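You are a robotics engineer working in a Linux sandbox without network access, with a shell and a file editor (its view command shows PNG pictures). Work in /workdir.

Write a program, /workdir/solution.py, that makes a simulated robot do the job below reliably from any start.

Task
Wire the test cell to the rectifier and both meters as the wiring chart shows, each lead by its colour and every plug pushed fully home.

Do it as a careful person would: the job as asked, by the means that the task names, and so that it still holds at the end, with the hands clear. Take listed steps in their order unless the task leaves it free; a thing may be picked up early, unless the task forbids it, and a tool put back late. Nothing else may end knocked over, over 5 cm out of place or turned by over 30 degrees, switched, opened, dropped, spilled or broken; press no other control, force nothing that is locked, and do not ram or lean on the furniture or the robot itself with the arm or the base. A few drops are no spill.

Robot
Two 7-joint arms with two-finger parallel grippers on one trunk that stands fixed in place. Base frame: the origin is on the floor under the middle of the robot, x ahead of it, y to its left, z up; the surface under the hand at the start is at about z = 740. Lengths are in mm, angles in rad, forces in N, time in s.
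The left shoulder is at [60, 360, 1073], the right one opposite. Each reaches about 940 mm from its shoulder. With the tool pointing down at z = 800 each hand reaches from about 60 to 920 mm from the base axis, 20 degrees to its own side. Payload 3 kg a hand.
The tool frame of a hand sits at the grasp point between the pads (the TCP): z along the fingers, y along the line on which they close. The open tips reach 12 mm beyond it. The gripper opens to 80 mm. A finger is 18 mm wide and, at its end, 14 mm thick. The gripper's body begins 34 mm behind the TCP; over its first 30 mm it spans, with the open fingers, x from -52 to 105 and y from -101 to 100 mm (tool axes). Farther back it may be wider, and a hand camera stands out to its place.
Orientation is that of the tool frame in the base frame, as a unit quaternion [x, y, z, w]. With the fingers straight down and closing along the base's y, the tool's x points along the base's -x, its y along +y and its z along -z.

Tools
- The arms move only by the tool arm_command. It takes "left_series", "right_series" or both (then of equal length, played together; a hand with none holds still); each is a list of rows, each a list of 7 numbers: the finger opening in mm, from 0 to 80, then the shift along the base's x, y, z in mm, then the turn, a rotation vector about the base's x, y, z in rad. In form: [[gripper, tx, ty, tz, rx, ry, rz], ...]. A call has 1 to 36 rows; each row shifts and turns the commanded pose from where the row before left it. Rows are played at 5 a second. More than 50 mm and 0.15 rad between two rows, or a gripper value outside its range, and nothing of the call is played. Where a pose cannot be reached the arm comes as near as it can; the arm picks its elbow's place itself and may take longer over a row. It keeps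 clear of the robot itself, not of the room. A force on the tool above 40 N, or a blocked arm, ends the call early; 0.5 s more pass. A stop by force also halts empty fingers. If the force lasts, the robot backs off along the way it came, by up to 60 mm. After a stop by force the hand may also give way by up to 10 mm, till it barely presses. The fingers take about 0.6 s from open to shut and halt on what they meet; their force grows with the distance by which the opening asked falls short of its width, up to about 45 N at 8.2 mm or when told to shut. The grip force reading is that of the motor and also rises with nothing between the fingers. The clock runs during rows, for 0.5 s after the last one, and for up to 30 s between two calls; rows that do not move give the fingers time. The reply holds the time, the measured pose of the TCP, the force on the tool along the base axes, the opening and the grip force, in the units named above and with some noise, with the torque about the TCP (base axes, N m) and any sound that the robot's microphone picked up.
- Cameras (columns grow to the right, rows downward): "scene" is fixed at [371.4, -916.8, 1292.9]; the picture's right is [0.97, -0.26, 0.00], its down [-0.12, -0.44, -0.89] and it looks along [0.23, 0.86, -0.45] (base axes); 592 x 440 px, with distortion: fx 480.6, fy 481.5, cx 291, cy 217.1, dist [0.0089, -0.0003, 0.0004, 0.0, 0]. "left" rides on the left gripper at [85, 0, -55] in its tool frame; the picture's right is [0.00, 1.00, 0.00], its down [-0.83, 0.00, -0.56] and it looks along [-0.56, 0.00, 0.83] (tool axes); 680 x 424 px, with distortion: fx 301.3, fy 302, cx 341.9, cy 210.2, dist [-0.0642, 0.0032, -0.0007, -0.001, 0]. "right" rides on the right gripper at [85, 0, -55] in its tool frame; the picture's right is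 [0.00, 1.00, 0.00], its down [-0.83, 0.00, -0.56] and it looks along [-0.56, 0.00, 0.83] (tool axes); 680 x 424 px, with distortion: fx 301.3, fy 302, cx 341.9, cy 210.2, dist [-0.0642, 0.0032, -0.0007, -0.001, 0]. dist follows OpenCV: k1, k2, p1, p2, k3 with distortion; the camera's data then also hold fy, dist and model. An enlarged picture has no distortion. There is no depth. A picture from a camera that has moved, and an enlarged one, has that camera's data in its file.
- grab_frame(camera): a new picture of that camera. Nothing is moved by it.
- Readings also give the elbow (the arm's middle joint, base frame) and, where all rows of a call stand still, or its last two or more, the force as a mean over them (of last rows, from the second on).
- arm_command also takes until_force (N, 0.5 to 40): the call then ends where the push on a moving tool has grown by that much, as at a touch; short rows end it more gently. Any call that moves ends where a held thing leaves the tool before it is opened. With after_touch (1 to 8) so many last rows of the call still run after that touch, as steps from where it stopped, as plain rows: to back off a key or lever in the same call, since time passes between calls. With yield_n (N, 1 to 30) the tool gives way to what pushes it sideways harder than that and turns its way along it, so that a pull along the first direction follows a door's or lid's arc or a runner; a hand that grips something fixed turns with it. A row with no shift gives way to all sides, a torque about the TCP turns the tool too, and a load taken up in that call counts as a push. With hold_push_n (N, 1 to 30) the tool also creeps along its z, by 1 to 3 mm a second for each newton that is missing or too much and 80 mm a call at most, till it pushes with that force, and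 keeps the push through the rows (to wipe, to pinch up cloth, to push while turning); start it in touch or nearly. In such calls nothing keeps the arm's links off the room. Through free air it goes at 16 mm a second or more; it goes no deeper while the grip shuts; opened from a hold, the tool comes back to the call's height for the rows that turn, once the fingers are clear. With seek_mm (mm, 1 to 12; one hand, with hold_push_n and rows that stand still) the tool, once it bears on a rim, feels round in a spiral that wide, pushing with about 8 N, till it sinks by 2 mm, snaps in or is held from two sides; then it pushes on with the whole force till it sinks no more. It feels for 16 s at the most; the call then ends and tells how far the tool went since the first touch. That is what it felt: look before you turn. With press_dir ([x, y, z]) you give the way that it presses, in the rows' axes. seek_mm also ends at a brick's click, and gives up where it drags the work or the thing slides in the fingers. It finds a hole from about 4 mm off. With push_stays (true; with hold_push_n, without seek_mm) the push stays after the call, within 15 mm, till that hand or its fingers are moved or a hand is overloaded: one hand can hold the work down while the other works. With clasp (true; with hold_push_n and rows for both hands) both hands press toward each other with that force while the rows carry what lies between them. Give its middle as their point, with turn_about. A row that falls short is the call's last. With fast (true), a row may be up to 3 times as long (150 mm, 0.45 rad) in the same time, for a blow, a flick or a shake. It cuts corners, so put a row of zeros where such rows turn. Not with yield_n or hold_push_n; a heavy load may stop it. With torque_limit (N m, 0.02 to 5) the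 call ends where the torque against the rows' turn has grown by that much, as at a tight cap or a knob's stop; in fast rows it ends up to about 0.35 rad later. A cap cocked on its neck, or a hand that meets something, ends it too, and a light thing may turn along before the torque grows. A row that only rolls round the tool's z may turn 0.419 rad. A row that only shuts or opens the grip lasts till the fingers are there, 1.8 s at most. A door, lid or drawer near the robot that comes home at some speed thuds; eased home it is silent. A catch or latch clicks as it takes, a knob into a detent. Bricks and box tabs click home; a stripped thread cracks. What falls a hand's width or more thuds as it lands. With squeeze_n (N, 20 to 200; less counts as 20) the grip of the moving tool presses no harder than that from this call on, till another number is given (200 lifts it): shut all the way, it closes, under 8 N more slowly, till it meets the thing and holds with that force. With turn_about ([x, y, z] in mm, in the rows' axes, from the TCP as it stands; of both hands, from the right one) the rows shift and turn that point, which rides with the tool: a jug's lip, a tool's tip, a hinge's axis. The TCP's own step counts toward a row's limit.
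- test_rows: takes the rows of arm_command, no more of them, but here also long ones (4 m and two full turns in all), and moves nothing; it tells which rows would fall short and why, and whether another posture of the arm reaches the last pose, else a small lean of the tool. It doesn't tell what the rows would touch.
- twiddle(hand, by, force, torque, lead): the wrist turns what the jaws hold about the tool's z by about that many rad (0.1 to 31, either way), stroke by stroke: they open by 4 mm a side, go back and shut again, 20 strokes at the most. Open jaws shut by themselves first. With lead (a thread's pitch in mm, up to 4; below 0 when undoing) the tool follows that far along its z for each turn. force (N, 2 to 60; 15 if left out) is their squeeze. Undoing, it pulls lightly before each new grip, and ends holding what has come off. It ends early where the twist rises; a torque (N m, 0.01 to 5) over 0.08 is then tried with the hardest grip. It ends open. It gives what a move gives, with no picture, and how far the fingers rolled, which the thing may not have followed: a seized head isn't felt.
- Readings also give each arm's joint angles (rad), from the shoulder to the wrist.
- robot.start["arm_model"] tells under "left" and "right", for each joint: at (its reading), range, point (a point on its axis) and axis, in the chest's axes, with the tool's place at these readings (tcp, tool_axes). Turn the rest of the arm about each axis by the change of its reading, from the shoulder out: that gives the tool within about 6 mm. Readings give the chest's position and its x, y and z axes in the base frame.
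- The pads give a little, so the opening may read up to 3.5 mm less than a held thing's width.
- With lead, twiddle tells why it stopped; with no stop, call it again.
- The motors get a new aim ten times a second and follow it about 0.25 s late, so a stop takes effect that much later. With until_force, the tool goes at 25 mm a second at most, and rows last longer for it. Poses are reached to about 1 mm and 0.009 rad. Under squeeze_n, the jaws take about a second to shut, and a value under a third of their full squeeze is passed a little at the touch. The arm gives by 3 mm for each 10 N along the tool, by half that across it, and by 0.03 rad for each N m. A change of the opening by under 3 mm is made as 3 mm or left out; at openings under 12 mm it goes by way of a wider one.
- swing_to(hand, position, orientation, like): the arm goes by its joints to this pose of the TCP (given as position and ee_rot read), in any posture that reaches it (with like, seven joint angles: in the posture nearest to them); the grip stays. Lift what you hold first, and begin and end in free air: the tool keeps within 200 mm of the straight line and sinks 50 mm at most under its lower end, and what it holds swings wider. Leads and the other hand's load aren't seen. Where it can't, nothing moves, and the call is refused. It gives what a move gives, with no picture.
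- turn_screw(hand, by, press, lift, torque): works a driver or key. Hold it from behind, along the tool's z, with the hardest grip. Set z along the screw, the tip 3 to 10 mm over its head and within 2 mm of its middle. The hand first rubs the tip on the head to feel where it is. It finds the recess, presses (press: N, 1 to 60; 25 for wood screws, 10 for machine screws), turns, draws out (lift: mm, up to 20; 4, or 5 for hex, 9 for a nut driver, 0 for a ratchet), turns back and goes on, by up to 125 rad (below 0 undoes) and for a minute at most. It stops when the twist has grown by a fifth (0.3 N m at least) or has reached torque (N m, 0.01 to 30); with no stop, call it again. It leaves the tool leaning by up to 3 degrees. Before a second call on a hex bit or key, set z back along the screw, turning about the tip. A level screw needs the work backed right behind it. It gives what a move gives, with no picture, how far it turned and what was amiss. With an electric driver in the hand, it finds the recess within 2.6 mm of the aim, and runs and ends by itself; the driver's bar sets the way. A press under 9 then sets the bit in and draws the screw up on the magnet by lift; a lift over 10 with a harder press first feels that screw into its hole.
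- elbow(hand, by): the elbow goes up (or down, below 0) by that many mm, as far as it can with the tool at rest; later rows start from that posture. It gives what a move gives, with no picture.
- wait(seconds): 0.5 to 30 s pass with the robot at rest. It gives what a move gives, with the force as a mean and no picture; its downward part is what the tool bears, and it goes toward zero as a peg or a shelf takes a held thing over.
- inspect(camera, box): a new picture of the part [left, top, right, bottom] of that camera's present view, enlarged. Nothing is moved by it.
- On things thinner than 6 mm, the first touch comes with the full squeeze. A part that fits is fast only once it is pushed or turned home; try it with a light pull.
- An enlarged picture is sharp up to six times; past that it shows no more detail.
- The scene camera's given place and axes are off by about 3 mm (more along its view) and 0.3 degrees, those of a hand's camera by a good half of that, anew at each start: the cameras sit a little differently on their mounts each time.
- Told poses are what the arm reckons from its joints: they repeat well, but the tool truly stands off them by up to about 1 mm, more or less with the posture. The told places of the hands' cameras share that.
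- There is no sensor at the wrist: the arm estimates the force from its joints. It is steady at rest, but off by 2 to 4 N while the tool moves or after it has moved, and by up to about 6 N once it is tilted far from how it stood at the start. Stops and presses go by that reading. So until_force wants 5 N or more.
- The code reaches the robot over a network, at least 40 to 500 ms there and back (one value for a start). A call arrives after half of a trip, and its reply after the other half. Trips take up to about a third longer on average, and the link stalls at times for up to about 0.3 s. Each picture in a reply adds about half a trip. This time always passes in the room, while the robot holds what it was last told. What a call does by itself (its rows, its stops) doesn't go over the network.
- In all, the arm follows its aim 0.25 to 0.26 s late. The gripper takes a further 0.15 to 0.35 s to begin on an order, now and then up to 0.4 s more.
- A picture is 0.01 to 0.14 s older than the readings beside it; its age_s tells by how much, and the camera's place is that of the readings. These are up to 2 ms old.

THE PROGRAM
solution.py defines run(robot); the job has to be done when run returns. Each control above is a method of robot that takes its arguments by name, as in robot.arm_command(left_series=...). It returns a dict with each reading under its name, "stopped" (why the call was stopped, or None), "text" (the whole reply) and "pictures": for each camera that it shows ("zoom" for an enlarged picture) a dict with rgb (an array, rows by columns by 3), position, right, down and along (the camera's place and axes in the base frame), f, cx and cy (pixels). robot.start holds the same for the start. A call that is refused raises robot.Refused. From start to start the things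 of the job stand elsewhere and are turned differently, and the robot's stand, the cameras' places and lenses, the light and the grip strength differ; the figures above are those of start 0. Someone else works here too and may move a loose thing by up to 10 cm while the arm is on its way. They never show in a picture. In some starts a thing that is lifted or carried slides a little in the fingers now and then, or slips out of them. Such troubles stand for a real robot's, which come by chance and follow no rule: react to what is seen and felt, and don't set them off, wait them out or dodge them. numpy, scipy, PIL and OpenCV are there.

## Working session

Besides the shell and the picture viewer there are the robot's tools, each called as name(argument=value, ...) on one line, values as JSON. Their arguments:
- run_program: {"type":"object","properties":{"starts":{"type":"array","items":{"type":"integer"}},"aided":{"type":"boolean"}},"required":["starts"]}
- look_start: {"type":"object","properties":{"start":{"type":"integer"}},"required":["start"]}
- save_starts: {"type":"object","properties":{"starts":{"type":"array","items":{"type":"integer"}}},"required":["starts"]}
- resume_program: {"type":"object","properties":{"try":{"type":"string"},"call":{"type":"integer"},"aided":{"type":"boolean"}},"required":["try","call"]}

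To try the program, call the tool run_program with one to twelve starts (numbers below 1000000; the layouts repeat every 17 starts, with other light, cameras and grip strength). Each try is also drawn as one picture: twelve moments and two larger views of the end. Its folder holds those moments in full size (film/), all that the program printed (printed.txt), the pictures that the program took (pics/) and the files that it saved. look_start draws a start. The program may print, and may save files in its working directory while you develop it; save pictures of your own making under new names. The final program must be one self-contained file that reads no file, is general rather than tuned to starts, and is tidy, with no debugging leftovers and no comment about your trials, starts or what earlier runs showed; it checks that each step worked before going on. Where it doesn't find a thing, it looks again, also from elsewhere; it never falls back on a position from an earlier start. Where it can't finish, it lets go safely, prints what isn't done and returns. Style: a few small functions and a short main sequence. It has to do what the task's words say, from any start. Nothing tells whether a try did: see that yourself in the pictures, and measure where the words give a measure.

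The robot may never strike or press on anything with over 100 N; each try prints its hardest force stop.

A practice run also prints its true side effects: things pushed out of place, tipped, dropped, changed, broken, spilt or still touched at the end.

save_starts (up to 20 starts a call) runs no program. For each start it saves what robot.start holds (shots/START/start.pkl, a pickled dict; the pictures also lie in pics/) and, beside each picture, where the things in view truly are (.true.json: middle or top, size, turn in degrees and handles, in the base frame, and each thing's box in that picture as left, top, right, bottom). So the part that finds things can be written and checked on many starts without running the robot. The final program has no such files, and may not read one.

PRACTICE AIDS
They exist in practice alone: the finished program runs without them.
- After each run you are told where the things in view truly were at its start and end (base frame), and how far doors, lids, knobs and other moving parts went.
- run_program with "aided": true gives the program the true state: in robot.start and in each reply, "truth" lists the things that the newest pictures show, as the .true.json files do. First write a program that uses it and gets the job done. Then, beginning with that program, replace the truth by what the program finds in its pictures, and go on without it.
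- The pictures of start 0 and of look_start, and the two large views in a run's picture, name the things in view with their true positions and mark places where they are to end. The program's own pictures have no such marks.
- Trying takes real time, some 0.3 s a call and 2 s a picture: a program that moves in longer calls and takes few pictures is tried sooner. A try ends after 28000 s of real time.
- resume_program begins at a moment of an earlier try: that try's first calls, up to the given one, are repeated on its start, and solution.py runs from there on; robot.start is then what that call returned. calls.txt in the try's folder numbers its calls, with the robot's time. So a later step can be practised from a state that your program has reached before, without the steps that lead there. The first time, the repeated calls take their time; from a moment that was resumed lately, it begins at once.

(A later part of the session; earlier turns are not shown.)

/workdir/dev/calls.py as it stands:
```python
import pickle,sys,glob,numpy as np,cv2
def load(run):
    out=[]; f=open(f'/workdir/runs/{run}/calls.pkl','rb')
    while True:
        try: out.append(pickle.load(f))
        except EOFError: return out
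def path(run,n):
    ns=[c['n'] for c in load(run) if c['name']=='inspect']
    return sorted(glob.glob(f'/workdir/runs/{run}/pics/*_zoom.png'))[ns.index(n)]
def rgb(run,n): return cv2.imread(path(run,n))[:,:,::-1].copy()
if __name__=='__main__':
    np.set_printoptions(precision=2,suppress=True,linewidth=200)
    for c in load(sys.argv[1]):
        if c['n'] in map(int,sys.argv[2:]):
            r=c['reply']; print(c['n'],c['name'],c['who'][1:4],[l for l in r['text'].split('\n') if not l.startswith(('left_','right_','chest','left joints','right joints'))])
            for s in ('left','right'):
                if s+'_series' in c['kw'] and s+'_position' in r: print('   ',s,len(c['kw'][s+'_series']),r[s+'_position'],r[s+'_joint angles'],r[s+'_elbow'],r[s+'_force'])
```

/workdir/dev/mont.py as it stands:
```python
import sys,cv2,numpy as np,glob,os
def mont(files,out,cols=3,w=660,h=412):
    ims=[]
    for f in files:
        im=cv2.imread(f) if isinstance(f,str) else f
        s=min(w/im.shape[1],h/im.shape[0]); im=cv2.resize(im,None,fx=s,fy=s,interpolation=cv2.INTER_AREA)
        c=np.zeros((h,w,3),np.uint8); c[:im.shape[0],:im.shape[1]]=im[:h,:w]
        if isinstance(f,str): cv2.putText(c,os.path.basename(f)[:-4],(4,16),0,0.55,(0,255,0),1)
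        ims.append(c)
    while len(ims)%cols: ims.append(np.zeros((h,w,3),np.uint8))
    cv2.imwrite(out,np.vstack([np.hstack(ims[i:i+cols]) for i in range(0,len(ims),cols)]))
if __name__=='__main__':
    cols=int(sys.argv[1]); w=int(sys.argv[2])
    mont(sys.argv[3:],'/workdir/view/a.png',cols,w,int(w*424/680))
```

```bash
cd /workdir && cat src/30_move.py && cat src/40_plan.py
```

```text
# ---------------------------------------------------------------- moving

class Setback(Exception):
    """A step didn't work: the hands come clear and the bench is looked at anew."""


class Hand:
    """One arm with its gripper and its camera. A pose is a position with a rotation."""

    def __init__(self, robot, side, readings):
        self.robot, self.side, self.readings = robot, side, readings
        self.sign = 1 if side == "left" else -1
        self.jaws, self.camera, self.white = 80.0, CAMERA, None

    @property
    def position(self):
        return np.array(self.readings[self.side + "_position"], float)

    @property
    def rotation(self):
        return Rotation.from_quat(self.readings[self.side + "_ee_rot"])

    @property
    def pose(self):
        return self.position, self.rotation

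    @property
    def opening(self):
        return self.readings[self.side + "_opening"]

    def rows(self, way, step=48.0, turn=0.14):
        """The rows that lead through a list of poses."""
        rows, (position, rotation) = [], self.pose
        for goal, facing in way:
            shift, twist = goal - position, (facing * rotation.inv()).as_rotvec()
            count = int(np.ceil(max(1, norm(shift) / step, norm(twist) / turn)))
            rows += [[float(value) for value in (self.jaws, *shift / count, *twist / count)]] * count
            position, rotation = goal, facing
        return rows

    def go(self, *way, **limits):
        """Move through free air."""
        travel({self: way}, **limits)

    def feel(self, by, force, step=4.0):
        """Move slowly until the hand meets this force."""
        return self.play(self.rows([(self.position + by, self.rotation)], step), until_force=force)

    def draw(self, *way):
        """Move slowly where a cable might catch."""
        if self.play(self.rows(way), until_force=12)["stopped"]:
            raise Setback("something caught")

    def set_jaws(self, opening):
        self.jaws = opening
        self.play([[opening, 0, 0, 0, 0, 0, 0]])

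    def check_hold(self):
        if self.opening < 10.5:
            raise Setback("the plug slipped out")

    def play(self, rows, **options):
        reply = self.robot.arm_command(**{self.side + "_series": rows}, **options)
        self.readings.update(reply)
        return reply

    def wound(self):
        """Whether the shoulder or the wrist has turned far from its easy posture."""
        joints = self.readings[self.side + "_joint angles"]
        return abs(joints[0]) > (0.7 if joints[1] < 0 else 2.0) or abs(joints[4]) > 1.4

    def swing(self, pose):
        """Go by the joints, into an easy posture."""
        try:
            self.readings.update(self.robot.swing_to(hand=self.side, position=pose[0].tolist(),
                                                     orientation=pose[1].as_quat().tolist(), like=EASY_JOINTS))
        except self.robot.Refused:
            self.go(pose)

    def look(self, box):
        picture = self.robot.inspect(camera=self.side, box=box)["pictures"]["zoom"]
        if self.white is None:
            self.white = np.median(picture["rgb"][:250].reshape(-1, 3), axis=0)
        return View(picture, self.position + self.rotation.apply(self.camera), self.white)


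def series(ways, **limits):
    """The rows for one hand or both, made equally long."""
    rows = {hand: hand.rows(way, **limits) for hand, way in ways.items()}
    length = max(map(len, rows.values()))
    return {hand.side + "_series": own + [[hand.jaws, 0, 0, 0, 0, 0, 0]] * (length - len(own))
            for hand, own in rows.items()}


def travel(ways, **limits):
    """Move each hand along its way at the same time, and make sure that they got there."""
    hand, rows = next(iter(ways)), series(ways, **limits)
    for first in range(0, len(rows[hand.side + "_series"]), 36):
        reply = hand.robot.arm_command(**{name: own[first:first + 36] for name, own in rows.items()})
        hand.readings.update(reply)
        if reply["stopped"] or "out of reach" in reply["text"]:
            raise Setback("a move ended early")


def reachable(ways):
    reply = next(iter(ways)).robot.test_rows(**series(ways, step=np.inf, turn=np.inf))
    return "every row is in reach" in reply["text"]


def raised(pose, by):
    return pose[0] + by * UP, pose[1]


def placing(point, held, rotation):
    """The pose that brings a point of the tool frame to a point of the room."""
    return point - rotation.apply(held), rotation


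# ---------------------------------------------------------------- planning

HAND_SHAPE = np.vstack([grid((-20, 20), np.linspace(-102, 102, 13), (-34,)),
                        grid((-32, 32), np.linspace(-102, 102, 13), (-70, -100)),
                        grid((-51, 97), (-25, 0, 25), (-47,)),
                        grid((-60, 90), (-70, 70), (-170, -280))])
PLUG_PLAN = np.vstack([grid((-15, -5, 5, 15), (-6, 6), (0,)), grid((-22, 24, 32), (0,), (0,))])
CARRY_HEIGHT = 87.0
DANGLE = 72.0               # how far behind the hand a hoisted lead hangs
GOOD_GRIP = 4.0             # a grip that costs more than this isn't tried


@dataclass
class Job:
    """What is known so far."""
    hands: list
    panel: Panel
    fed: dict = field(default_factory=dict)         # the sockets given a plug, and whether it was felt to go home
    seats: dict = field(default_factory=dict)       # the sockets seen with a plug, and the gap behind it
    plugs: list = field(default_factory=list)       # the loose plugs of the latest survey
    cover: dict = field(default_factory=dict)       # for each colour, where it lies on the bench
    tried: list = field(default_factory=list)       # the heels' places and yaws of earlier attempts

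    def open_sockets(self, colour):
        return [index for index in sockets_of(colour) if index not in self.seats]

    def is_home(self, index):
        return index in self.seats and self.seats[index] <= 3 and self.fed[index]

    def loose(self, colour):
        return [plug for plug in self.plugs if plug.colour == colour]

    def once_wired(self, colours):
        """The job as it will stand when these leads are wired too."""
        return replace(self, seats=self.seats | {index: 0 for colour in colours for index in sockets_of(colour)},
                       plugs=[plug for plug in self.plugs if plug.colour not in colours],
                       cover={colour: cover for colour, cover in self.cover.items() if colour not in colours})

    def ready(self, hand):
        """Where a hand sets out from: reaching forward, so that its shoulder doesn't wind up afterwards."""
        return self.panel.at(max(40, self.panel.origin[0] - 650), MID_ROW + hand.sign * 230, 240), attitude(self.panel.yaw, 0)

    def parking(self, busy):
        """The way on which the idle hand makes room."""
        return {hand: [(np.array([430, hand.sign * 470, self.panel.bench + 360]), attitude(0, 0))]
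                for hand in self.hands if hand is not busy}


@dataclass
class Grip:
    """A way to take a plug: the heel's place, the hand's yaw and the opening to come with."""
    plug: Plug
    heel: np.ndarray
    yaw: float
    jaws: float
    cost: float

    @property
    def pose(self):
        return placing(self.heel, HEEL, attitude(self.yaw))


def fits(job, pose, jaws, margin=4.0):
    """Whether the hand in this pose keeps off the instruments, the seated plugs and the neighbours."""
    fingers = [(x, side * (jaws / 2 + thick), z) for x, z, outer in ((-9, 12, 14), (9, 12, 14), (-10, -20, 22))
               for side in (-1, 1) for thick in (0, outer)]
    out, along, height = job.panel.local(pose[0] + pose[1].apply(np.vstack([HAND_SHAPE, fingers]))).T
    blocked = (along > BOARD[0]) & (along < BOARD[1]) & (out < margin + 10 * (height < 11))
    blocked |= (along < WORKPLACE[0]) & (out < 110) | (along > WORKPLACE[1]) & (height < 200) | (out < -70)
    for index in job.seats:
        blocked |= (np.abs(along - SOCKETS[index][1]) < 14) & (out < 42 + margin) & (height < 58)
    return not blocked.any()


def under_loops(job, out, along):
    """Which of these places lie under or within the loop of a wired lead."""
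    spans = [[SOCKETS[index][1] for index in sockets_of(colour)] for colour in COLOURS if not job.open_sockets(colour)]
    return (out < LOOP) & np.any([(along > low - 12) & (along < high + 12) for low, high in spans], axis=0)


def clutter(job, plug, origin, yaw, ahead, half_width):
    """What lies in a rectangle on the bench besides a plug's own lead, as a cost."""
    points = origin + grid(np.arange(*ahead, 2.0), np.arange(-half_width, half_width, 2.0), (0,)) @ level_axes(yaw)
    places = job.panel.local(points)[:, :2]
    rows, columns = np.clip(((places - CHART[0, 0]) / CELL).round().astype(int), 0, np.subtract(CHART.shape[:2], 1)).T
    cables = sum(cover[rows, columns].mean() for colour, cover in job.cover.items() if colour != plug.colour)
    outlines = [(other.centre + PLUG_PLAN @ level_axes(other.yaw) - origin) @ level_axes(yaw).T for other in job.plugs
                if other.colour != plug.colour or norm(other.centre - plug.centre) > 15]
    plugs = sum(np.any((x > ahead[0]) & (x < ahead[1]) & (np.abs(y) < half_width)) for x, y, _ in map(np.transpose, outlines))
    return 6 * cables + GOOD_GRIP * (plugs + under_loops(job, *places.T).any())


def repeats(job, heel, yaw):
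    """How often this was tried already; attempts from another side count less."""
    return sum(1 if abs(wrap(yaw - earlier)) < 20 * DEG else 0.4 for place, earlier in job.tried if norm(heel - place) < 10)


def grip_at(job, plug, offset):
    """The grip that is turned by offset from the plug's axis; the closing jaws turn the plug into line."""
    yaw, skew = wrap(plug.yaw + offset), abs(offset) / DEG
    jaws = 22 + 0.66 * skew
    heel = plug.centre - (HALF_BODY - min(skew, 45) / 6.5) * heading(yaw)
    in_the_way = clutter(job, plug, heel, yaw, (-7, 17), jaws / 2 + 16)
    heel[2] = job.panel.bench + (4.5 if in_the_way > 0.06 else 2.0)
    cost = ((skew / 35) ** 2 + max(0, abs(wrap(yaw - job.panel.yaw)) / DEG - 45) / 60 + in_the_way
            + 1.5 * repeats(job, heel, yaw) + under_loops(job, *job.panel.local(heel - 110 * heading(yaw))[:2]))
    return Grip(plug, heel, yaw, jaws, cost)


def grips(job, colour):
    """All grips on a lead's loose plugs that there is room for, the best first."""
    found = [grip_at(job, plug, offset * DEG) for plug in job.loose(colour)
             for offset in (0, -15, 15, -30, 30, -42, 42, -54, 54)]
    return sorted((grip for grip in found if grip.cost < GOOD_GRIP and fits(job, grip.pose, grip.jaws)),
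                  key=lambda grip: grip.cost)


def effort(job, colour):
    """How hard a lead is to get at."""
    in_the_open = [plug for plug in job.loose(colour) if not under_loops(job, *job.panel.local(plug.centre)[:2])]
    cost = min([grip.cost for grip in grips(job, colour)] + [GOOD_GRIP + 1 for _ in in_the_open] + [20])
    threaded = job.cover[colour][under_loops(job, CHART[..., 0], CHART[..., 1])].sum() * CELL ** 2
    spanned = [SOCKETS[index][1] for index in sockets_of(colour)]
    return cost + threaded / 500 + 2 * under_loops(job, 0, np.array(spanned)).any()


def wiring_order(job):
    """The leads that are left: a half-wired one first, the others so that no loop traps a later one."""
    @functools.cache
    def cost(colour, earlier):
        return effort(job.once_wired(earlier), colour) + 50 * len(earlier) * (len(job.open_sockets(colour)) == 1)

    return min(itertools.permutations(colour for colour in COLOURS if job.open_sockets(colour)),
               key=lambda order: sum(cost(colour, frozenset(order[:n])) for n, colour in enumerate(order)))


def seated_pose(job, index, gap=0.0):
    """The pose that holds a plug which is this far from home in its socket."""
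    heel = job.panel.at(SEATED + HALF_BODY + gap, SOCKETS[index][1], SOCKET_HEIGHT - 4.5)
    return placing(heel, HEEL, attitude(job.panel.yaw))


def landing(job, colour, index):
    """The cost and the place where a lead's free end is best put when its other end goes to this socket."""
    side = 1 if index == min(sockets_of(colour)) else -1
    chord, options = 0.75 * (CABLES[colour] + 50), []
    for out, stretch in grid((200, 220, 240), (1, 0.9, 1.1)):
        along = SOCKETS[index][1] + side * np.sqrt(max((stretch * chord) ** 2 - (out - 15) ** 2, 90 ** 2))
        there = Plug(colour, job.panel.at(out, along, HALF_WIDTH), job.panel.yaw + side * 65 * DEG)
        others = replace(job, plugs=[plug for plug in job.plugs if plug.colour != colour], seats={})
        inward = side * there.centre[1] < -60
        cost = (clutter(others, there, there.centre, there.yaw, (-45, 45), 35) + inward
                + abs(out - 220) / 60 + 3 * abs(stretch - 1))
        options.append((cost, (out, along)))
    return min(options)


def carrying_way(job, start, colour, index):
    """The way from a grip to the front of a socket. A lead's first plug is hoisted till the whole lead hangs,
    and comes down so that the other plug lands where it is easy to take."""
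    out, along, _ = job.panel.local(start[0])
    ahead, socket = attitude(job.panel.yaw), SOCKETS[index][1]
    if len(job.open_sockets(colour)) == 1:
        return [(job.panel.at(out, along, CARRY_HEIGHT), start[1]), (job.panel.at(max(out, 130), along, CARRY_HEIGHT), start[1]),
                (job.panel.at(130, socket, CARRY_HEIGHT), ahead)]
    hanging, (_, (spot_out, spot_along)) = CABLES[colour] + 30, landing(job, colour, index)
    return [(job.panel.at(out, along, CARRY_HEIGHT), start[1]), (job.panel.at(max(out, 130), along, hanging + 70), start[1]),
            (job.panel.at(spot_out - DANGLE, spot_along, hanging + 70), ahead),
            (job.panel.at(spot_out - DANGLE, spot_along, hanging), ahead),
            (job.panel.at(spot_out - DANGLE, socket, CARRY_HEIGHT), ahead)]


def hands_for(job, *points):
    """Both hands, the one first on whose side the points lie."""
    return sorted(job.hands, key=lambda hand: -hand.sign * sum(point[1] for point in points))


def hand_for(job, way):
    """A hand that reaches all along this way; or None."""
    for hand in hands_for(job, way[0][0], way[-1][0]):
        if reachable({hand: [job.ready(hand), raised(way[0], 150), *way], **job.parking(hand)}):
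            return hand
    return None


def best_route(job, colour):
    """The hand, the grip and the socket for a lead's next plug; or None."""
    sockets = job.open_sockets(colour)
    extra = {index: landing(job, colour, index)[0] if len(sockets) == 2 else 0 for index in sockets}
    options = sorted(itertools.product(grips(job, colour), sockets), key=lambda option: option[0].cost + extra[option[1]]
                     + abs(option[0].heel[1] - job.panel.socket(option[1])[1]) / 400)
    for grip, index in options[:10]:
        hand = hand_for(job, [grip.pose, *carrying_way(job, grip.pose, colour, index), seated_pose(job, index)])
        if hand:
            return hand, grip, index
    return None


def hook_pose(job, plug, yaw):
    """The shut fingers' pose behind a plug, or as far over it as there is room for; with the shortfall."""
    askew = plug.yaw - yaw
    behind = HALF_BODY * abs(np.cos(askew)) + HALF_WIDTH * abs(np.sin(askew)) + 6
    for short, tilt in grid(range(0, 15), (28, 32, 35)):
        pose = placing(plug.centre + (behind - short) * heading(yaw) + 0.5 * UP, HEEL, attitude(yaw, tilt * DEG))
        if fits(job, pose, 0, margin=3):
            return pose, short
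    return None, None


def best_rake(job, colour):
    """The hand, plug, yaw and length of the stroke after which a lead is best to take; or None."""
    strokes, out_of_reach = [], [grip.plug for grip in grips(job, colour)]
    for plug, yaw in itertools.product(job.loose(colour), job.panel.yaw + DEG * np.array([0, -25, 25, -50, 50, -80, 80])):
        pose, short = hook_pose(job, plug, yaw)
        for length in (30, 45, 60, 80, 100, 125) if pose else ():
            if fits(job, (pose[0] - length * heading(yaw), pose[1]), 0, margin=3):
                moved = replace(plug, centre=plug.centre - length * heading(yaw))
                after = replace(job, plugs=[moved] + [other for other in job.plugs if other.colour != colour])
                cost = (min([grip.cost for grip in grips(after, colour)] + [2 * GOOD_GRIP]) + length / 60 + short / 6
                        + abs(yaw - job.panel.yaw) + repeats(job, plug.centre, yaw) + 3 * (plug in out_of_reach)
                        + clutter(job, plug, plug.centre, yaw, (-length - 10, 30), 20))
                strokes.append((cost, plug, yaw, length, pose))
    for _, plug, yaw, length, pose in sorted(strokes, key=lambda stroke: stroke[0])[:6]:
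        hand = hand_for(job, [pose, (pose[0] - length * heading(yaw), pose[1])])
        if hand:
            return hand, plug, yaw, length
    return None
```

```bash
cd /workdir && cat src/50_do.py && cat dev/build.sh && ls dev src
```

```text
# ---------------------------------------------------------------- working

LOOKOUTS = [(200, 225, 340), (120, 150, 300), (260, 300, 300), (300, 180, 340)]    # out, aside, height


def find_workplace(hands):
    """Calibrate both cameras on their own fingers and find the instruments, looking around if need be."""
    for hand in hands:
        view = hand.look([120, 130, 560, 404])
        hand.camera, hand.white = CAMERA + camera_shift(view, hand.position, hand.rotation, hand.opening), None
    for x, y in ((None, None), (540, 240), (440, 260), (620, 240), (540, 420)):
        if x:
            travel({hand: [(np.array([x, hand.sign * y, BENCH + 360]), attitude(0, 0))] for hand in hands})
        panel = find_panel([hand.look([20, 0, 660, 399]) for hand in hands], BENCH + np.arange(-60, 61, 4))
        if panel:
            return Job(hands, panel)
    return None


def come_clear(job, lookout=LOOKOUTS[0]):
    """Lift the hands and back them off, then bring them to where they overlook the bench."""
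    for hand in sorted(job.hands, key=lambda hand: (abs(hand.position[1]) > 460, hand.position[2])):
        out, along, height = job.panel.local(hand.position)
        if height < 170:
            hand.play(hand.rows([(job.panel.at(out, along, max(height, 125)), hand.rotation),
                                 (job.panel.at(max(out, 140), along, 175), hand.rotation)]))
        place = job.panel.at(lookout[0], MID_ROW + hand.sign * lookout[1], lookout[2])
        hand.swing((place, attitude(job.panel.yaw, -8 * DEG)))


def survey(job, lookout=LOOKOUTS[0]):
    """Note from above which sockets have their plug, and where the loose plugs and the cables lie."""
    come_clear(job, lookout)
    for hand in job.hands:
        hand.white = None
    views = [hand.look([100, 0, 580, 299]) for hand in job.hands]
    gaps = {index: seat_gap(views[SOCKETS[index][1] < MID_ROW], job.panel, index) for index in job.fed}
    job.seats = {index: gap for index, gap in gaps.items() if gap is not None}
    note_bench(job, views)
    return views


def note_bench(job, views):
    job.plugs = []
    for colour in COLOURS:
        left, right = (from_above(view, job.panel, colour)[1] for view in views)
        job.cover[colour] = np.where(CHART[..., 1] > MID_ROW, left, right)
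        count = len(job.open_sockets(colour))
        seen = [plug for view in views for plug in find_plugs(view, job.panel, colour)] if count else []
        for plug in sorted(seen, key=lambda plug: -plug.match):
            if len(job.loose(colour)) < count and all(norm(plug.centre - other.centre) > 15 for other in job.loose(colour)):
                job.plugs.append(plug)


def feel_bench(job):
    """Touch a bare spot of the bench for its level, and fit the row of sockets to that."""
    views = survey(job)
    spots = [job.panel.at(out, along, 0) for out, along in grid((260, 200, 320, 380), range(0, 700, 100))]
    spot = min(spots, key=lambda spot: clutter(job, Plug("", spot, 0), spot, job.panel.yaw, (-25, 25), 30))
    hand, pose = hands_for(job, spot)[0], placing(spot, HEEL, attitude(job.panel.yaw, 15 * DEG))
    hand.jaws = 0
    hover(job, hand, pose, 20)
    if hand.feel(-36 * UP, 6, step=2)["stopped"]:
        job.panel = find_panel(views, [(hand.position + hand.rotation.apply(HEEL))[2]]) or job.panel


def hover(job, hand, pose, height):
    """Bring a hand over a pose, and the other hand out of its way."""
    hand.swing(job.ready(hand))
    travel({hand: [raised(pose, 150), raised(pose, height)], **job.parking(hand)})


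def look_closely(job, hand, plug, pose):
    """Hover over a pose near a plug, and find the plug again from there."""
    hover(job, hand, pose, 70)
    seen = fit_plug(hand.look([170, 60, 510, 272]), plug.colour, plug.centre)
    if seen.match < 0.58 or norm(seen.centre - plug.centre) > 14 or abs(wrap(seen.yaw - plug.yaw)) > 25 * DEG:
        raise Setback(f"the {plug.colour} plug isn't where it was")
    return seen


def rake(job, hand, plug, yaw, length):
    """Hook the shut fingers behind a plug and draw it out; where they land on top, they roll it out."""
    job.tried.append((plug.centre, yaw))
    hand.jaws = 0
    pose, _ = hook_pose(job, look_closely(job, hand, plug, hook_pose(job, plug, yaw)[0]), yaw)
    if pose is None:
        raise Setback("there is no room for the fingers")
    hand.go(raised(pose, 14))
    hand.feel(-14 * UP, 6, step=3)
    over = hand.position[2] - pose[0][2]
    if over > 9:
        raise Setback("the hand met something on its way down")
    pressed = (hand.position - min(over, 3) * UP, hand.rotation)
    hand.play(hand.rows([pressed, (pose[0] - 12 * heading(yaw), pose[1])], step=4)
              + [[0, *(-(length - 6) / 8 * heading(yaw)), 0, 0, 0]] * 8)
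    hand.go((hand.position + 4 * heading(yaw) + 30 * UP, hand.rotation))


def close_on(hand, colour):
    hand.set_jaws(0)
    if not 10.5 < hand.opening < 13.5:
        raise Setback(f"the grip on the {colour} plug is not good")


def take(job, hand, grip):
    """Grip a loose plug by its body."""
    job.tried.append((grip.heel, grip.yaw))
    hand.jaws = grip.jaws
    seen = look_closely(job, hand, grip.plug, grip.pose)
    grip = grip_at(job, seen, wrap(grip.yaw - seen.yaw))
    if not fits(job, grip.pose, hand.jaws, margin=1.5):
        raise Setback("there is no room for the hand")
    hand.go(raised(grip.pose, 16))
    hand.feel(grip.pose[0] - hand.position, 7)
    if (hand.position + hand.rotation.apply(HEEL))[2] > job.panel.bench + 8:
        raise Setback("the hand met something on its way down")
    close_on(hand, seen.colour)


def carry(job, hand, colour, index):
    way = carrying_way(job, hand.pose, colour, index)
    hand.draw(*way[:2])
    for pose in way[2:]:
        hand.go(pose, step=25, turn=0.1)
        hand.check_hold()
        if pose[0][2] > job.panel.bench + CABLES[colour] + 90 and hand.wound():
            hand.swing(pose)


def take_aim(job, hand, index):
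    """Look at the held plug and its socket together. Gives the pose with the pin level and its tip at the hole."""
    hand.go((job.panel.at(100, SOCKETS[index][1], SOCKET_HEIGHT - 9), attitude(job.panel.yaw)))
    view = hand.look([262, 240, 422, 400])
    hand.check_hold()
    hole, (tip, pitch) = find_hole(view, job.panel, index), fit_held(view, *hand.pose)
    for tilt in np.arange(min(TILT - pitch, 42 * DEG), 44 * DEG, DEG):
        position, rotation = placing(hole, tip, attitude(job.panel.yaw, tilt))
        if fits(job, (position + PIN * heading(job.panel.yaw), rotation), hand.opening, margin=1):
            return position, rotation
    raise Setback("the plug sits too deep in the fingers")


def push_home(job, hand, aim):
    """Feed the pin into its socket and push. Tells whether the plug snapped in, and how deep the pin went."""
    def depth():
        return (hand.position - aim[0]) @ ahead

    def snapped():
        return any("snap" in reply["text"] for reply in replies)

    ahead = heading(job.panel.yaw)
    for _ in range(2):
        hand.go((aim[0] - 9 * ahead, aim[1]))
    replies = [hand.feel((9 + PIN + 6) * ahead, 12, step=3)]
    if depth() < 11 and not snapped():
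        replies.append(hand.play([[0] * 7] * 2, hold_push_n=20, press_dir=ahead.tolist(), seek_mm=5))
    for force in (24, 34):
        if depth() > 6 and (force < 30 or not snapped()):
            replies.append(hand.feel((max(PIN - depth(), 0) + 16) * ahead, force, step=2))
    return snapped(), depth()


def release(job, hand):
    hand.set_jaws(30)
    hand.play(hand.rows([(hand.position + 45 * UP - 20 * heading(job.panel.yaw), hand.rotation)]))


def plug_in(job, hand, grip, index):
    take(job, hand, grip)
    carry(job, hand, grip.plug.colour, index)
    for _ in range(3):
        job.fed[index] = False
        job.fed[index], depth = push_home(job, hand, take_aim(job, hand, index))
        if job.fed[index] or depth > PIN - 1:
            release(job, hand)
            return
        hand.go((hand.position - (depth + 15) * heading(job.panel.yaw), hand.rotation), step=8)
    raise Setback(f"the {grip.plug.colour} plug doesn't go in")


def push_again(job, index):
    """Take a plug that sits in its socket, and push it home."""
    pose = seated_pose(job, index, job.seats[index])
    job.tried.append((job.panel.socket(index), job.panel.yaw))
    hand = hands_for(job, pose[0])[0]
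    hand.jaws = 30
    hover(job, hand, pose, 24)
    hand.feel(-24 * UP, 7)
    close_on(hand, SOCKETS[index][0])
    job.fed[index] = bool(hand.feel((job.seats[index] + 20) * heading(job.panel.yaw), 30, step=2)["stopped"])
    release(job, hand)


def let_go(job):
    """Put down whatever a hand still holds, away from the instruments, and open it."""
    for hand in job.hands:
        out, along, height = job.panel.local(hand.position)
        if hand.jaws == 0 and hand.opening > 2:
            if height > 30:
                hand.play(hand.rows([(job.panel.at(max(out, 110), along, height), hand.rotation)], step=20))
                hand.feel(-(height - 21) * UP, 7, step=20)
            hand.set_jaws(hand.opening + 20)


def next_step(job):
    """Do the most pressing thing for the plugs in sight. Tells whether there was one to do."""
    for index in job.seats:
        if not job.is_home(index) and repeats(job, job.panel.socket(index), job.panel.yaw) < 2:
            push_again(job, index)
            return True
    for colour in wiring_order(job):
        for plan, act in ((best_route, plug_in), (best_rake, rake)):
            choice = plan(job, colour)
            if choice:
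                act(job, *choice)
                return True
    return False


def wire(job):
    feel_bench(job)
    lookout = 0
    for _ in range(40):
        try:
            survey(job, LOOKOUTS[lookout % len(LOOKOUTS)])
            if all(map(job.is_home, range(len(SOCKETS)))):
                return
            lookout = 0 if next_step(job) else lookout + 1
            if lookout > 4:
                return
        except Setback:
            let_go(job)


def run(robot):
    readings = dict(robot.start)
    job = find_workplace([Hand(robot, side, readings) for side in ("left", "right")])
    if job is None:
        print("Not done: the instruments were not found.")
        return
    wire(job)
    missing = [SOCKETS[index][0] for index in range(len(SOCKETS)) if not job.is_home(index)]
    print("Not plugged in: " + ", ".join(missing) if missing else "All ten plugs are home.")
#!/bin/sh
# dev/build.sh [final]
cd /workdir
if [ "$1" = final ]; then cat src/*.py > solution.py; else cat src/*.py dev/trace.py > solution.py; fi
python3 -c "import solution" && wc -l solution.py
dev:
base.py
blk.py
build.sh
calls.py
cam.py
depth.py
exp2.py
exp_base.py
h2.py
h3.py
h4.py
held.py
inhand.py
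ins.py
kin.py
kin2.py
kin3.py
kin4.py
kin5.py
kin6.py
layouts.py
log.sh
mont.py
panels.json
pics.py
seat.py
show.py
snap.py
sum.sh
surv.py
t1.py
t2.py
t3.py
t4.py
t5.py
t6.py
t7.py
t8.py
tasks.pkl
trace.py

src:
10_head.py
20_see.py
30_move.py
40_plan.py
50_do.py
```

```bash
cd /workdir && cat dev/trace.py && cat dev/depth.py && cat dev/sum.sh dev/log.sh dev/show.py dev/pics.py && ls tries* -d 2>/dev/null; ls
```

```text
# ---- dev tracing
import pickle, sys, time, traceback
np.set_printoptions(precision=1, suppress=True, linewidth=200)
_plain_run = run
_FILM = False
_T = dict(n=0, t=0, job=None, log=None, rec=None, depth=0)
def _P(*a):
    print(f"[{_T['n']:3d} {_T['t']:5.0f}]", *a, file=_T['log'], flush=True)
def _fmt(x):
    job = _T['job']
    if isinstance(x, Plug):
        o = job.panel.local(x.centre) if job else x.centre
        return f"{x.colour[:3]}({o[0]:.0f},{o[1]:.0f},{x.yaw / DEG:.0f}°,{x.match:.2f})"
    if isinstance(x, Grip): return f"{_fmt(x.plug)} grip({x.yaw / DEG:.0f}°,j{x.jaws:.0f},h{x.heel[2] - job.panel.bench:.1f},c{x.cost:.1f})"
    if isinstance(x, Hand): return x.side[0].upper()
    if isinstance(x, (Job, View)): return ''
    if isinstance(x, tuple) and len(x) == 2 and isinstance(x[1], Rotation):
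        o = job.panel.local(x[0]); a = x[1].apply([0, 1, 0]); return f"pose({o[0]:.0f},{o[1]:.0f},{o[2]:.0f},{np.arctan2(-a[0], a[1]) / DEG:.0f}°)"
    if isinstance(x, (list, tuple)): return '[' + ' '.join(map(_fmt, x)) + ']'
    if isinstance(x, float): return f"{x:.2f}"
    return str(x)
def _trace(name, result):
    f = globals().get(name)
    if f is None: return
    def g(*a, **k):
        if a and isinstance(a[0], Job): _T['job'] = a[0]
        if not result: _P(name.upper(), *filter(None, map(_fmt, a)))
        try: r = f(*a, **k)
        except Setback as e:
            if not getattr(e, 'told', 0): _P('  SETBACK in', name, e); e.told = 1
            raise
        if name == 'survey': _P('survey', *map(_fmt, a[0].plugs), 'home', *[f'{k}:{v}' for k, v in sorted(a[0].seats.items())])
        elif name == 'fit_held': _P('  held', attitude(0).apply(r[0] - HEEL) - [45, 0, 4.5], 'pitch %.0f' % (r[1] / DEG))
        elif name == 'find_hole': _P('  hole', r - a[1].socket(a[2]))
        elif name == 'feel_bench': _P('panel', a[0].panel)
        elif result: _P('  ' + name, _fmt(r))
        return r
    globals()[name] = g
for _n in ('plug_in', 'lay_aside', 'rake', 'let_go', 'push_again', 'unplug'): _trace(_n, False)
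for _n in ('survey', 'feel_bench', 'look_closely', 'push_home', 'camera_shift', 'fit_held', 'find_hole', 'wiring_order'): _trace(_n, True)
class _Spy:
    def __init__(s, robot): s._r = robot; s.start = robot.start; s.Refused = robot.Refused
    def __getattr__(s, name):
        def call(**kw):
            try: r = getattr(s._r, name)(**kw)
            except s.Refused as e: _P('  REFUSED', name, str(e)[:150]); raise
            _T['n'] += 1; _T['t'] = r.get('time', _T['t'])
            fr = sys._getframe(1); who = []
            while fr and len(who) < 8: who.append(fr.f_code.co_name); fr = fr.f_back
            meta = None
            if name == 'inspect':
                h = sys._getframe(1).f_locals['self']; job = _T['job']
                meta = dict(side=h.side, pos=h.position, quat=h.rotation.as_quat(), camera=h.camera, white=h.white, opening=h.opening,
                            panel=job and (job.panel.origin, job.panel.yaw), home=job and sorted(job.seats))
            slim = {k: v for k, v in r.items() if k != 'pictures'}
            slim['pictures'] = {c: {k: v for k, v in p.items() if k != 'rgb'} for c, p in (r.get('pictures') or {}).items()}
            if _T['rec']: pickle.dump(dict(n=_T['n'], name=name, kw=kw, reply=slim, who=who, meta=meta), _T['rec']); _T['rec'].flush()
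            if name != 'inspect' and name != 'test_rows':
                extra = [l[:110].replace('the force on the tool changed by as much as was asked; the commanded pose now lies on the', 'force') for l in r['text'].split('\n') if not l.startswith(('left_', 'right_', 'chest', 'time', 'right joints', 'left joints', 'stops so far'))]
                side = 'left' if 'left_series' in kw or kw.get('hand') == 'left' else 'right'
                if (extra or 'until_force' in kw or 'set_jaws' in who) and _T['job']:
                    _P('    ', side[0], _T['job'].panel.local(np.array(r[side + '_position'])), 'F', r[side + '_force'], 'o', r[side + '_opening'], {k: v for k, v in kw.items() if k in ('until_force', 'seek_mm')} or '', *[e[:100] for e in extra])
            elif name == 'test_rows' and 'every row' not in r['text']: _P('     test', r['text'][:100])
            if 'carry' in who and name == 'arm_command' and 'truth' in r and _FILM:
                g = s._r.grab_frame(camera='scene'); fr = sys._getframe(1)
                while fr.f_code.co_name != 'carry': fr = fr.f_back
                col, job = fr.f_locals['colour'], _T['job']; T = g['truth']; T = T['things'] if isinstance(T, dict) else T
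                _P('   truth hand', job.panel.local(np.array(r[side + '_position'])), *[f"{job.panel.local(np.array(t['centre'])).round()} tilt {t['tilt']}" for t in T if t['name'] == col + ' plug'])
            return r
        return call
def run(robot, log=None):
    _T['log'] = log or open('log.txt', 'w'); _T['rec'] = None if log else open('calls.pkl', 'wb')
    try: _plain_run(_Spy(robot))
    except Exception: _P(traceback.format_exc()); raise
    _P('END', _T['job'] and sorted(_T['job'].seats.items()))
import sys,json,glob,os; sys.path.insert(0,'/workdir/dev')
from calls import *
P=json.load(open('/workdir/dev/panels.json')); AL=np.array([0,54,135,193,251,309,390,444,542,622])
for d in sorted(glob.glob('/workdir/runs/'+sys.argv[1]+'*')):
    run=os.path.basename(d); C=load(run); x0,y0=P[str(int(run.split('start')[1])%17)]; H={}
    for c in C:
        if c['name']=='inspect' and 'truth' in c['reply'] and 'survey' in c['who']:
            T=c['reply']['truth']; T=T['things'] if isinstance(T,dict) else T
            for t in T:
                if 'plug' in t['name'] and t['centre'][2]>780:
                    i=int(np.argmin(abs(AL+y0-t['centre'][1]))); g=x0-10-t['centre'][0]; h=H.setdefault(i,[])
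                    if not h or h[-1][1]!=g: h.append((c['n'],g))
    print(run,{i:h for i,h in H.items() if any(g for _,g in h)})
#!/bin/sh
for d in runs/$1*; do echo "== ${d#runs/} $(grep -c PLUG_IN $d/log.txt) plug_in, $(grep -c RAKE $d/log.txt) rake, $(grep -c seek_mm $d/log.txt) seek"; grep -e SETBACK -e REFUSED -e PUSH_AG -e UNPLUG -e 'push_home .False' -e 'passed its limit' -e Traceback $d/log.txt | cut -c1-130 | head -${2:-6}; done
#!/bin/sh
# compact view of a run's log: dev/log.sh DIR [full]
if [ "$2" = full ]; then cut -c1-250 runs/$1/log.txt; else grep -v -e '\]      [lr] ' -e '\]   take' -e 'camera_shift' -e '\]   look_closely' -e 'push_home True' -e 'LET_GO' -e '\]      test' -e ' hole ' -e ' held ' -e 'push_home .True' runs/$1/log.txt | sed 's/,0\.[0-9][0-9])/)/g; s/°//g; s/ home .*//' | cut -c1-230; fi
import sys; sys.path.insert(0,'/workdir/dev')
from calls import *
np.set_printoptions(precision=2,suppress=True,linewidth=220)
C=load(sys.argv[1]); want=[int(a) for a in sys.argv[2:]]
for c in C:
    if c['n'] in want:
        kw=c['kw']; r=c['reply']; side='left' if 'left_series' in kw or kw.get('hand')=='left' or kw.get('camera')=='left' else 'right'
        rows=kw.get(side+'_series'); 
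        print(c['n'],c['name'],c['who'][1:4],side,len(rows or []),np.sum(rows,0)[1:] if rows else '',{k:v for k,v in kw.items() if k in('until_force','seek_mm')},r.get(side+'_position'),np.array(r.get(side+'_joint angles',[])),r.get(side+'_force'),r.get(side+'_opening'))
        for l in r['text'].split('\n'):
            if not l.startswith(('left_','right_','chest','time','left joints','right joints')) and c['name']!='inspect': print('    ',l[:260])
import sys; sys.path.insert(0,'/workdir/dev')
from held import *
from mont import mont
ims=[]
for a in sys.argv[1:]:
    run,ns=a.split(':'); C=load(run); F=files_of(run,C)
    for n in map(int,ns.split(',')):
        k=max(k for k in F if k<=n); im=cv2.imread(F[k]); im=(255*(im/255.)**0.8).astype(np.uint8)[::-1,::-1].copy(); cv2.putText(im,f'{run[4:]} {k}',(5,25),0,0.8,(0,255,0),2); ims.append(im)
mont(ims,'/workdir/view/a.png',min(3,len(ims)),600,374)
dev
old
pics
runs
shots
solution.py
src
start0
view
```

View /workdir/start0/pics/000_scene.png

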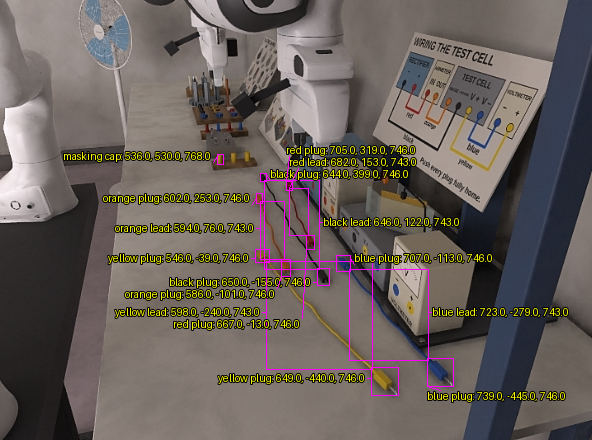

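```bash
cd /workdir && ls runs | tail -12; d=$(ls runs | grep '^010.*start14'); sh dev/log.sh $d | head -70; ls shots | head -40 | tr '\n' ' '
```

```text
009_start4
009_start5
010_start10
010_start12
010_start14
010_start16
010_start2
010_start3
010_start6
010_start7
010_start8
010_start9
[  8     5] survey red(46,609,89) red(45,283,-90) ora(98,531,92) ora(86,185,-87) yel(181,109,-87) yel(192,515,91) blu(108,-21,-86) blu(129,304,93) bla(232,5,-83) bla(275,551,93) home
[ 11    13] panel Panel(origin=array([ 788.9, -286.6,  787.9]), yaw=np.float64(-0.003390862809387745))
[ 16    20] survey red(50,607,90) red(46,284,-89) ora(100,528,93) ora(85,183,-87) yel(179,106,-87) yel(193,513,91) blu(107,-22,-87) blu(128,299,93) bla(228,3,-82) bla(275,548,92) home
[ 16    20]   wiring_order [blue orange yellow red black]
[ 17    20] PLUG_IN R blu(107,-22,-87) grip(-72,j32,h2.0,c0.7) 1
[ 40    75] survey red(45,284,-88) red(49,607,90) ora(100,528,93) ora(85,183,-87) yel(179,107,-87) yel(193,513,92) blu(239,215,101) bla(229,3,-83) bla(275,548,93)
[ 40    75]   wiring_order [blue orange yellow red black]
[ 41    75] PLUG_IN R blu(239,215,101) grip(86,j32,h4.5,c1.3) 2
[ 63   116] survey red(49,606,89) red(45,283,-88) ora(100,528,92) ora(85,183,-87) yel(175,110,-85) yel(193,517,91) bla(228,3,-83) bla(275,548,93)
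[ 63   116]   wiring_order [orange yellow red black]
[ 64   116] PLUG_IN L ora(100,528,92) grip(62,j42,h2.0,c1.0) 6
[ 87   169] survey red(49,607,89) red(46,284,-91) ora(244,237,-84) yel(175,110,-86) yel(193,517,91) bla(229,3,-83) bla(275,548,93)
[ 87   169]   wiring_order [orange yellow red black]
[ 88   169] PLUG_IN R ora(244,237,-84) grip(-69,j32,h4.5,c1.0) 5
[109   205] survey red(48,607,89) red(49,280,-90) yel(175,110,-86) yel(193,517,92) bla(229,3,-83) bla(275,548,93)
[109   205]   wiring_order [yellow red black]
[111   205] PLUG_IN R yel(193,517,92) grip(77,j32,h2.0,c0.7) 3
[134   263] survey red(50,606,90) red(48,281,-88) yel(211,-31,-66) bla(275,548,93)
[134   263]   wiring_order [yellow red black]
[135   263] PLUG_IN R yel(211,-31,-66) grip(-51,j32,h4.5,c0.5) 0
[141   273]   SETBACK in plug_in the grip on the yellow plug is not good
[147   280] survey red(49,607,90) red(48,280,-88) yel(211,-33,-65) bla(237,4,-62) bla(275,542,93)
[147   280]   wiring_order [yellow red black]
[148   280] RAKE R yel(211,-33,-65) -0.00 45
[160   300] survey red(49,607,91) red(48,281,-89) yel(254,-39,-91) bla(262,-4,-88) bla(274,542,92)
[160   300]   wiring_order [yellow red black]
[161   300] RAKE R yel(254,-39,-91) -0.00 45
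[173   321] survey red(49,606,90) red(48,281,-89) yel(282,-37,-104) bla(284,-4,-102) bla(274,542,93)
[173   321]   wiring_order [yellow red black]
[174   321] RAKE R yel(282,-37,-104) -0.00 45
[186   343] survey red(49,606,90) red(48,281,-88) yel(328,-24,-129) bla(318,7,-120) bla(274,543,93)
[186   343]   wiring_order [yellow red black]
[187   343] RAKE R yel(328,-24,-129) -0.00 45
[199   366] survey red(49,607,90) red(48,280,-89) bla(275,543,93)
[199   366]   wiring_order [yellow red black]
[200   366] RAKE L red(49,607,90) -0.00 60
[212   385] survey red(113,597,113) red(48,282,-89) bla(274,543,93)
[212   385]   wiring_order [yellow red black]
[213   385] PLUG_IN L red(113,597,113) grip(83,j42,h2.0,c1.4) 7
[237   440] survey red(264,547,99) bla(275,543,96)
[237   440]   wiring_order [red yellow black]
[238   440] RAKE L red(264,547,99) -0.00 60
[250   462] survey red(315,535,151) bla(330,509,135)
[250   462]   wiring_order [red yellow black]
[251   462] RAKE L red(315,535,151) -0.88 30
[263   484] survey red(294,570,134) bla(330,509,136)
[263   484]   wiring_order [red yellow black]
[264   484] PLUG_IN L red(294,570,134) grip(119,j32,h2.0,c1.5) 8
[285   524] survey bla(331,510,136)
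[285   524]   wiring_order [yellow black]
[286   524] PLUG_IN L bla(331,510,136) grip(121,j32,h2.0,c1.5) 9
[309   589] survey bla(206,272,-52)
[309   589]   wiring_order [yellow black]
[310   589] PLUG_IN R bla(206,272,-52) grip(-52,j22,h4.5,c0.6) 4
[331   623] survey
[331   623]   wiring_order [yellow]
[335   627] survey
[335   627]   wiring_order [yellow]
[339   632] survey
[339   632] PUSH_AGAIN 1
[351   652] survey
[351   652]   wiring_order [yellow]
[355   656] survey
[355   656]   wiring_order [yellow]
[359   662] survey
[359   662] PUSH_AGAIN 1
[371   681] survey
[371   681]   wiring_order [yellow]
[375   685] survey
[375   685]   wiring_order [yellow]
0 1 10 11 12 13 14 15 16 2 3 4 5 6 7 8 9 
```

```bash
cd /workdir && python3 dev/pics.py 010_start14:134,138,147,199,237,331
```

```text
(no output)
```

View /workdir/view/a.png

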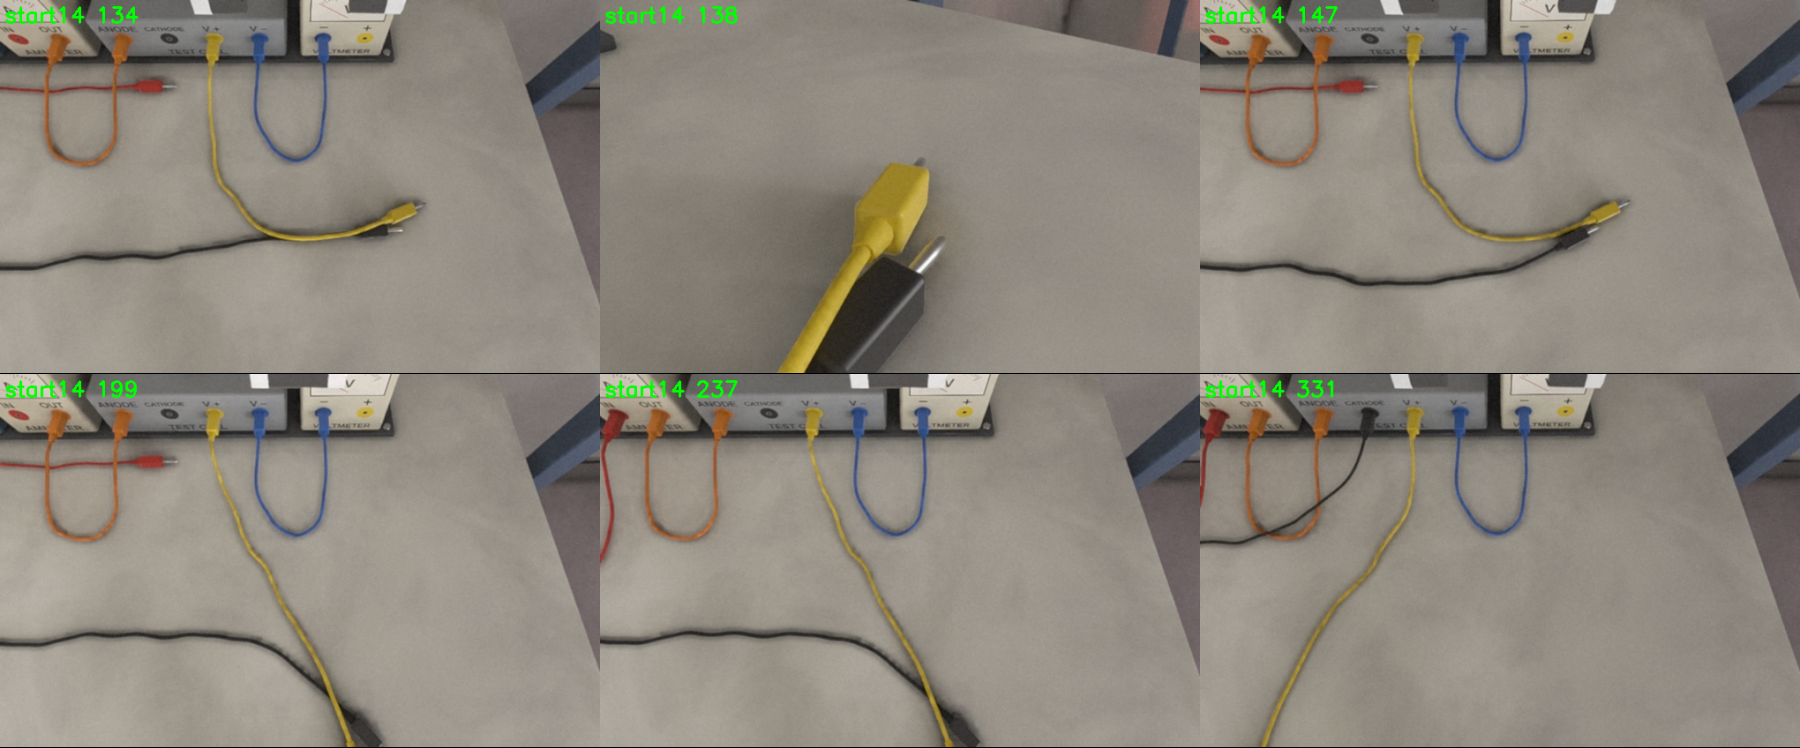

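```bash
cd /workdir && python3 dev/depth.py 010; grep -n -B4 'push_home' runs/010_start3/log.txt | cut -c1-200 | head -32; cat dev/snap.py
```

```text
010_start10 {}
010_start12 {}
010_start14 {7: [(236, 2.0)]}
010_start16 {}
010_start2 {9: [(224, 1.0)]}
010_start3 {7: [(54, 1.0)], 6: [(168, 1.0)], 9: [(192, 1.0)]}
010_start6 {}
010_start7 {}
010_start8 {}
010_start9 {}
24-[ 45    81]      l [ 32.5 443.8  57. ] F [-1.5, -2.7, 0.7] o 12.1 {'until_force': 12} stopped in row 9 (left hand): the force on the tool changed by as much as was asked; the commanded p
25-[ 46    89]      l [ 31.8 442.5  58.9] F [-0.8, 0.2, -0.1] o 12.2 {'seek_mm': 5} the left tool went since the first touch: [0.8, -1.4, 2.1] stopped in row 2 (left hand): it sank and bears again, or
26-[ 47    91]      l [ 29.7 443.1  58.8] F [1.2, -1.2, -1.1] o 12.2 {'until_force': 24} stopped in row 6 (left hand): the force on the tool changed by as much as was asked; the commanded p
27-[ 48    93]      l [ 26.2 442.9  58.6] F [-2.3, -0.1, -0.3] o 12.1 {'until_force': 34} heard: snap stopped in row 7 (left hand): the force on the tool changed by as much as was asked; the commanded
28:[ 48    93]   push_home [True 16.37]
--
37-[ 66   126]   hole [-0.   0.1 -1.1]
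38-[ 66   126]   held [ 4.   0.3 -4.3] pitch 0
39-[ 69   132]      l [ 32.5 542.   61.4] F [0.5, -0.4, -1.0] o 12.2 {'until_force': 12} stopped in row 10 (left hand): the force on the tool changed by as much as was asked; the commanded 
40-[ 70   134]      l [ 27.8 541.8  61.3] F [-5.2, -1.2, 0.8] o 12.2 {'until_force': 24} heard: snap stopped in row 8 (left hand): the force on the tool changed by as much as was asked; the commanded 
41:[ 70   134]   push_home [True 18.94]
--
50-[ 90   181]   hole [ 0.  -0.4  0.1]
51-[ 90   181]   held [ 4.   0.  -4.5] pitch 0
52-[ 93   188]      r [ 28.4 134.8  63.1] F [-1.7, 1.4, -1.9] o 11.8 {'until_force': 12} heard: snap stopped in row 11 (right hand): the force on the tool changed by as much as was asked; the commande
53-[ 94   189]      r [ 27.8 134.7  62.2] F [-4.0, 2.1, -2.1] o 11.8 {'until_force': 24} stopped in row 5 (right hand): the force on the tool changed by as much as was asked; the commanded 
54:[ 94   189]   push_home [True 18.86]
--
63-[112   219]   hole [ 0.  -0.3 -0.4]
64-[112   219]   held [ 4.  -0.  -3.3] pitch 0
65-[115   226]      r [32.4 53.6 60.8] F [0.4, 0.4, -0.9] o 12.1 {'until_force': 12} stopped in row 11 (right hand): the force on the tool changed by as much as was asked; the commanded
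66-[116   228]      r [28.1 53.8 61.1] F [-1.5, 0.9, 0.1] o 12.1 {'until_force': 24} heard: snap stopped in row 7 (right hand): the force on the tool changed by as much as was asked; the commanded 
67:[116   228]   push_home [True 18.61]
--
76-[136   277]   hole [ 0.  -0.5 -0.3]
77-[136   277]   held [3.8 0.3 0.6] pitch 6
78-[139   283]      r [ 34.6 308.4  59.5] F [-0.7, 1.0, -2.0] o 12.0 {'until_force': 12} stopped in row 10 (right hand): the force on the tool changed by as much as was asked; the commanded
79-[140   286]      r [ 28.  308.8  60.6] F [-4.5, 0.9, -1.1] o 12.0 {'until_force': 24} heard: snap stopped in row 9 (right hand): the force on the tool changed by as much as was asked; the commanded
80:[140   286]   push_home [True 17.86]
--
89-[158   316]   hole [ 0.  -0.8 -0.5]
90-[158   316]   held [ 3.9  0.  -1.4] pitch 4
import sys,glob,os; sys.path.insert(0,'/workdir/dev')
from calls import *
for d in sorted(glob.glob('/workdir/runs/'+sys.argv[1]+'*')):
    run=os.path.basename(d)
    try: C=load(run)
    except Exception: continue
    o=[]
    for c in C:
        if 'snap' in c['reply']['text']:
            side='left' if 'left_series' in c['kw'] else 'right'
            o.append(f"{c['kw'].get('until_force',c['kw'].get('hold_push_n'))}{'s' if 'seek_mm' in c['kw'] else ''}:{c['reply'][side+'_force'][0]:.0f}")
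    print(run,*o)
```

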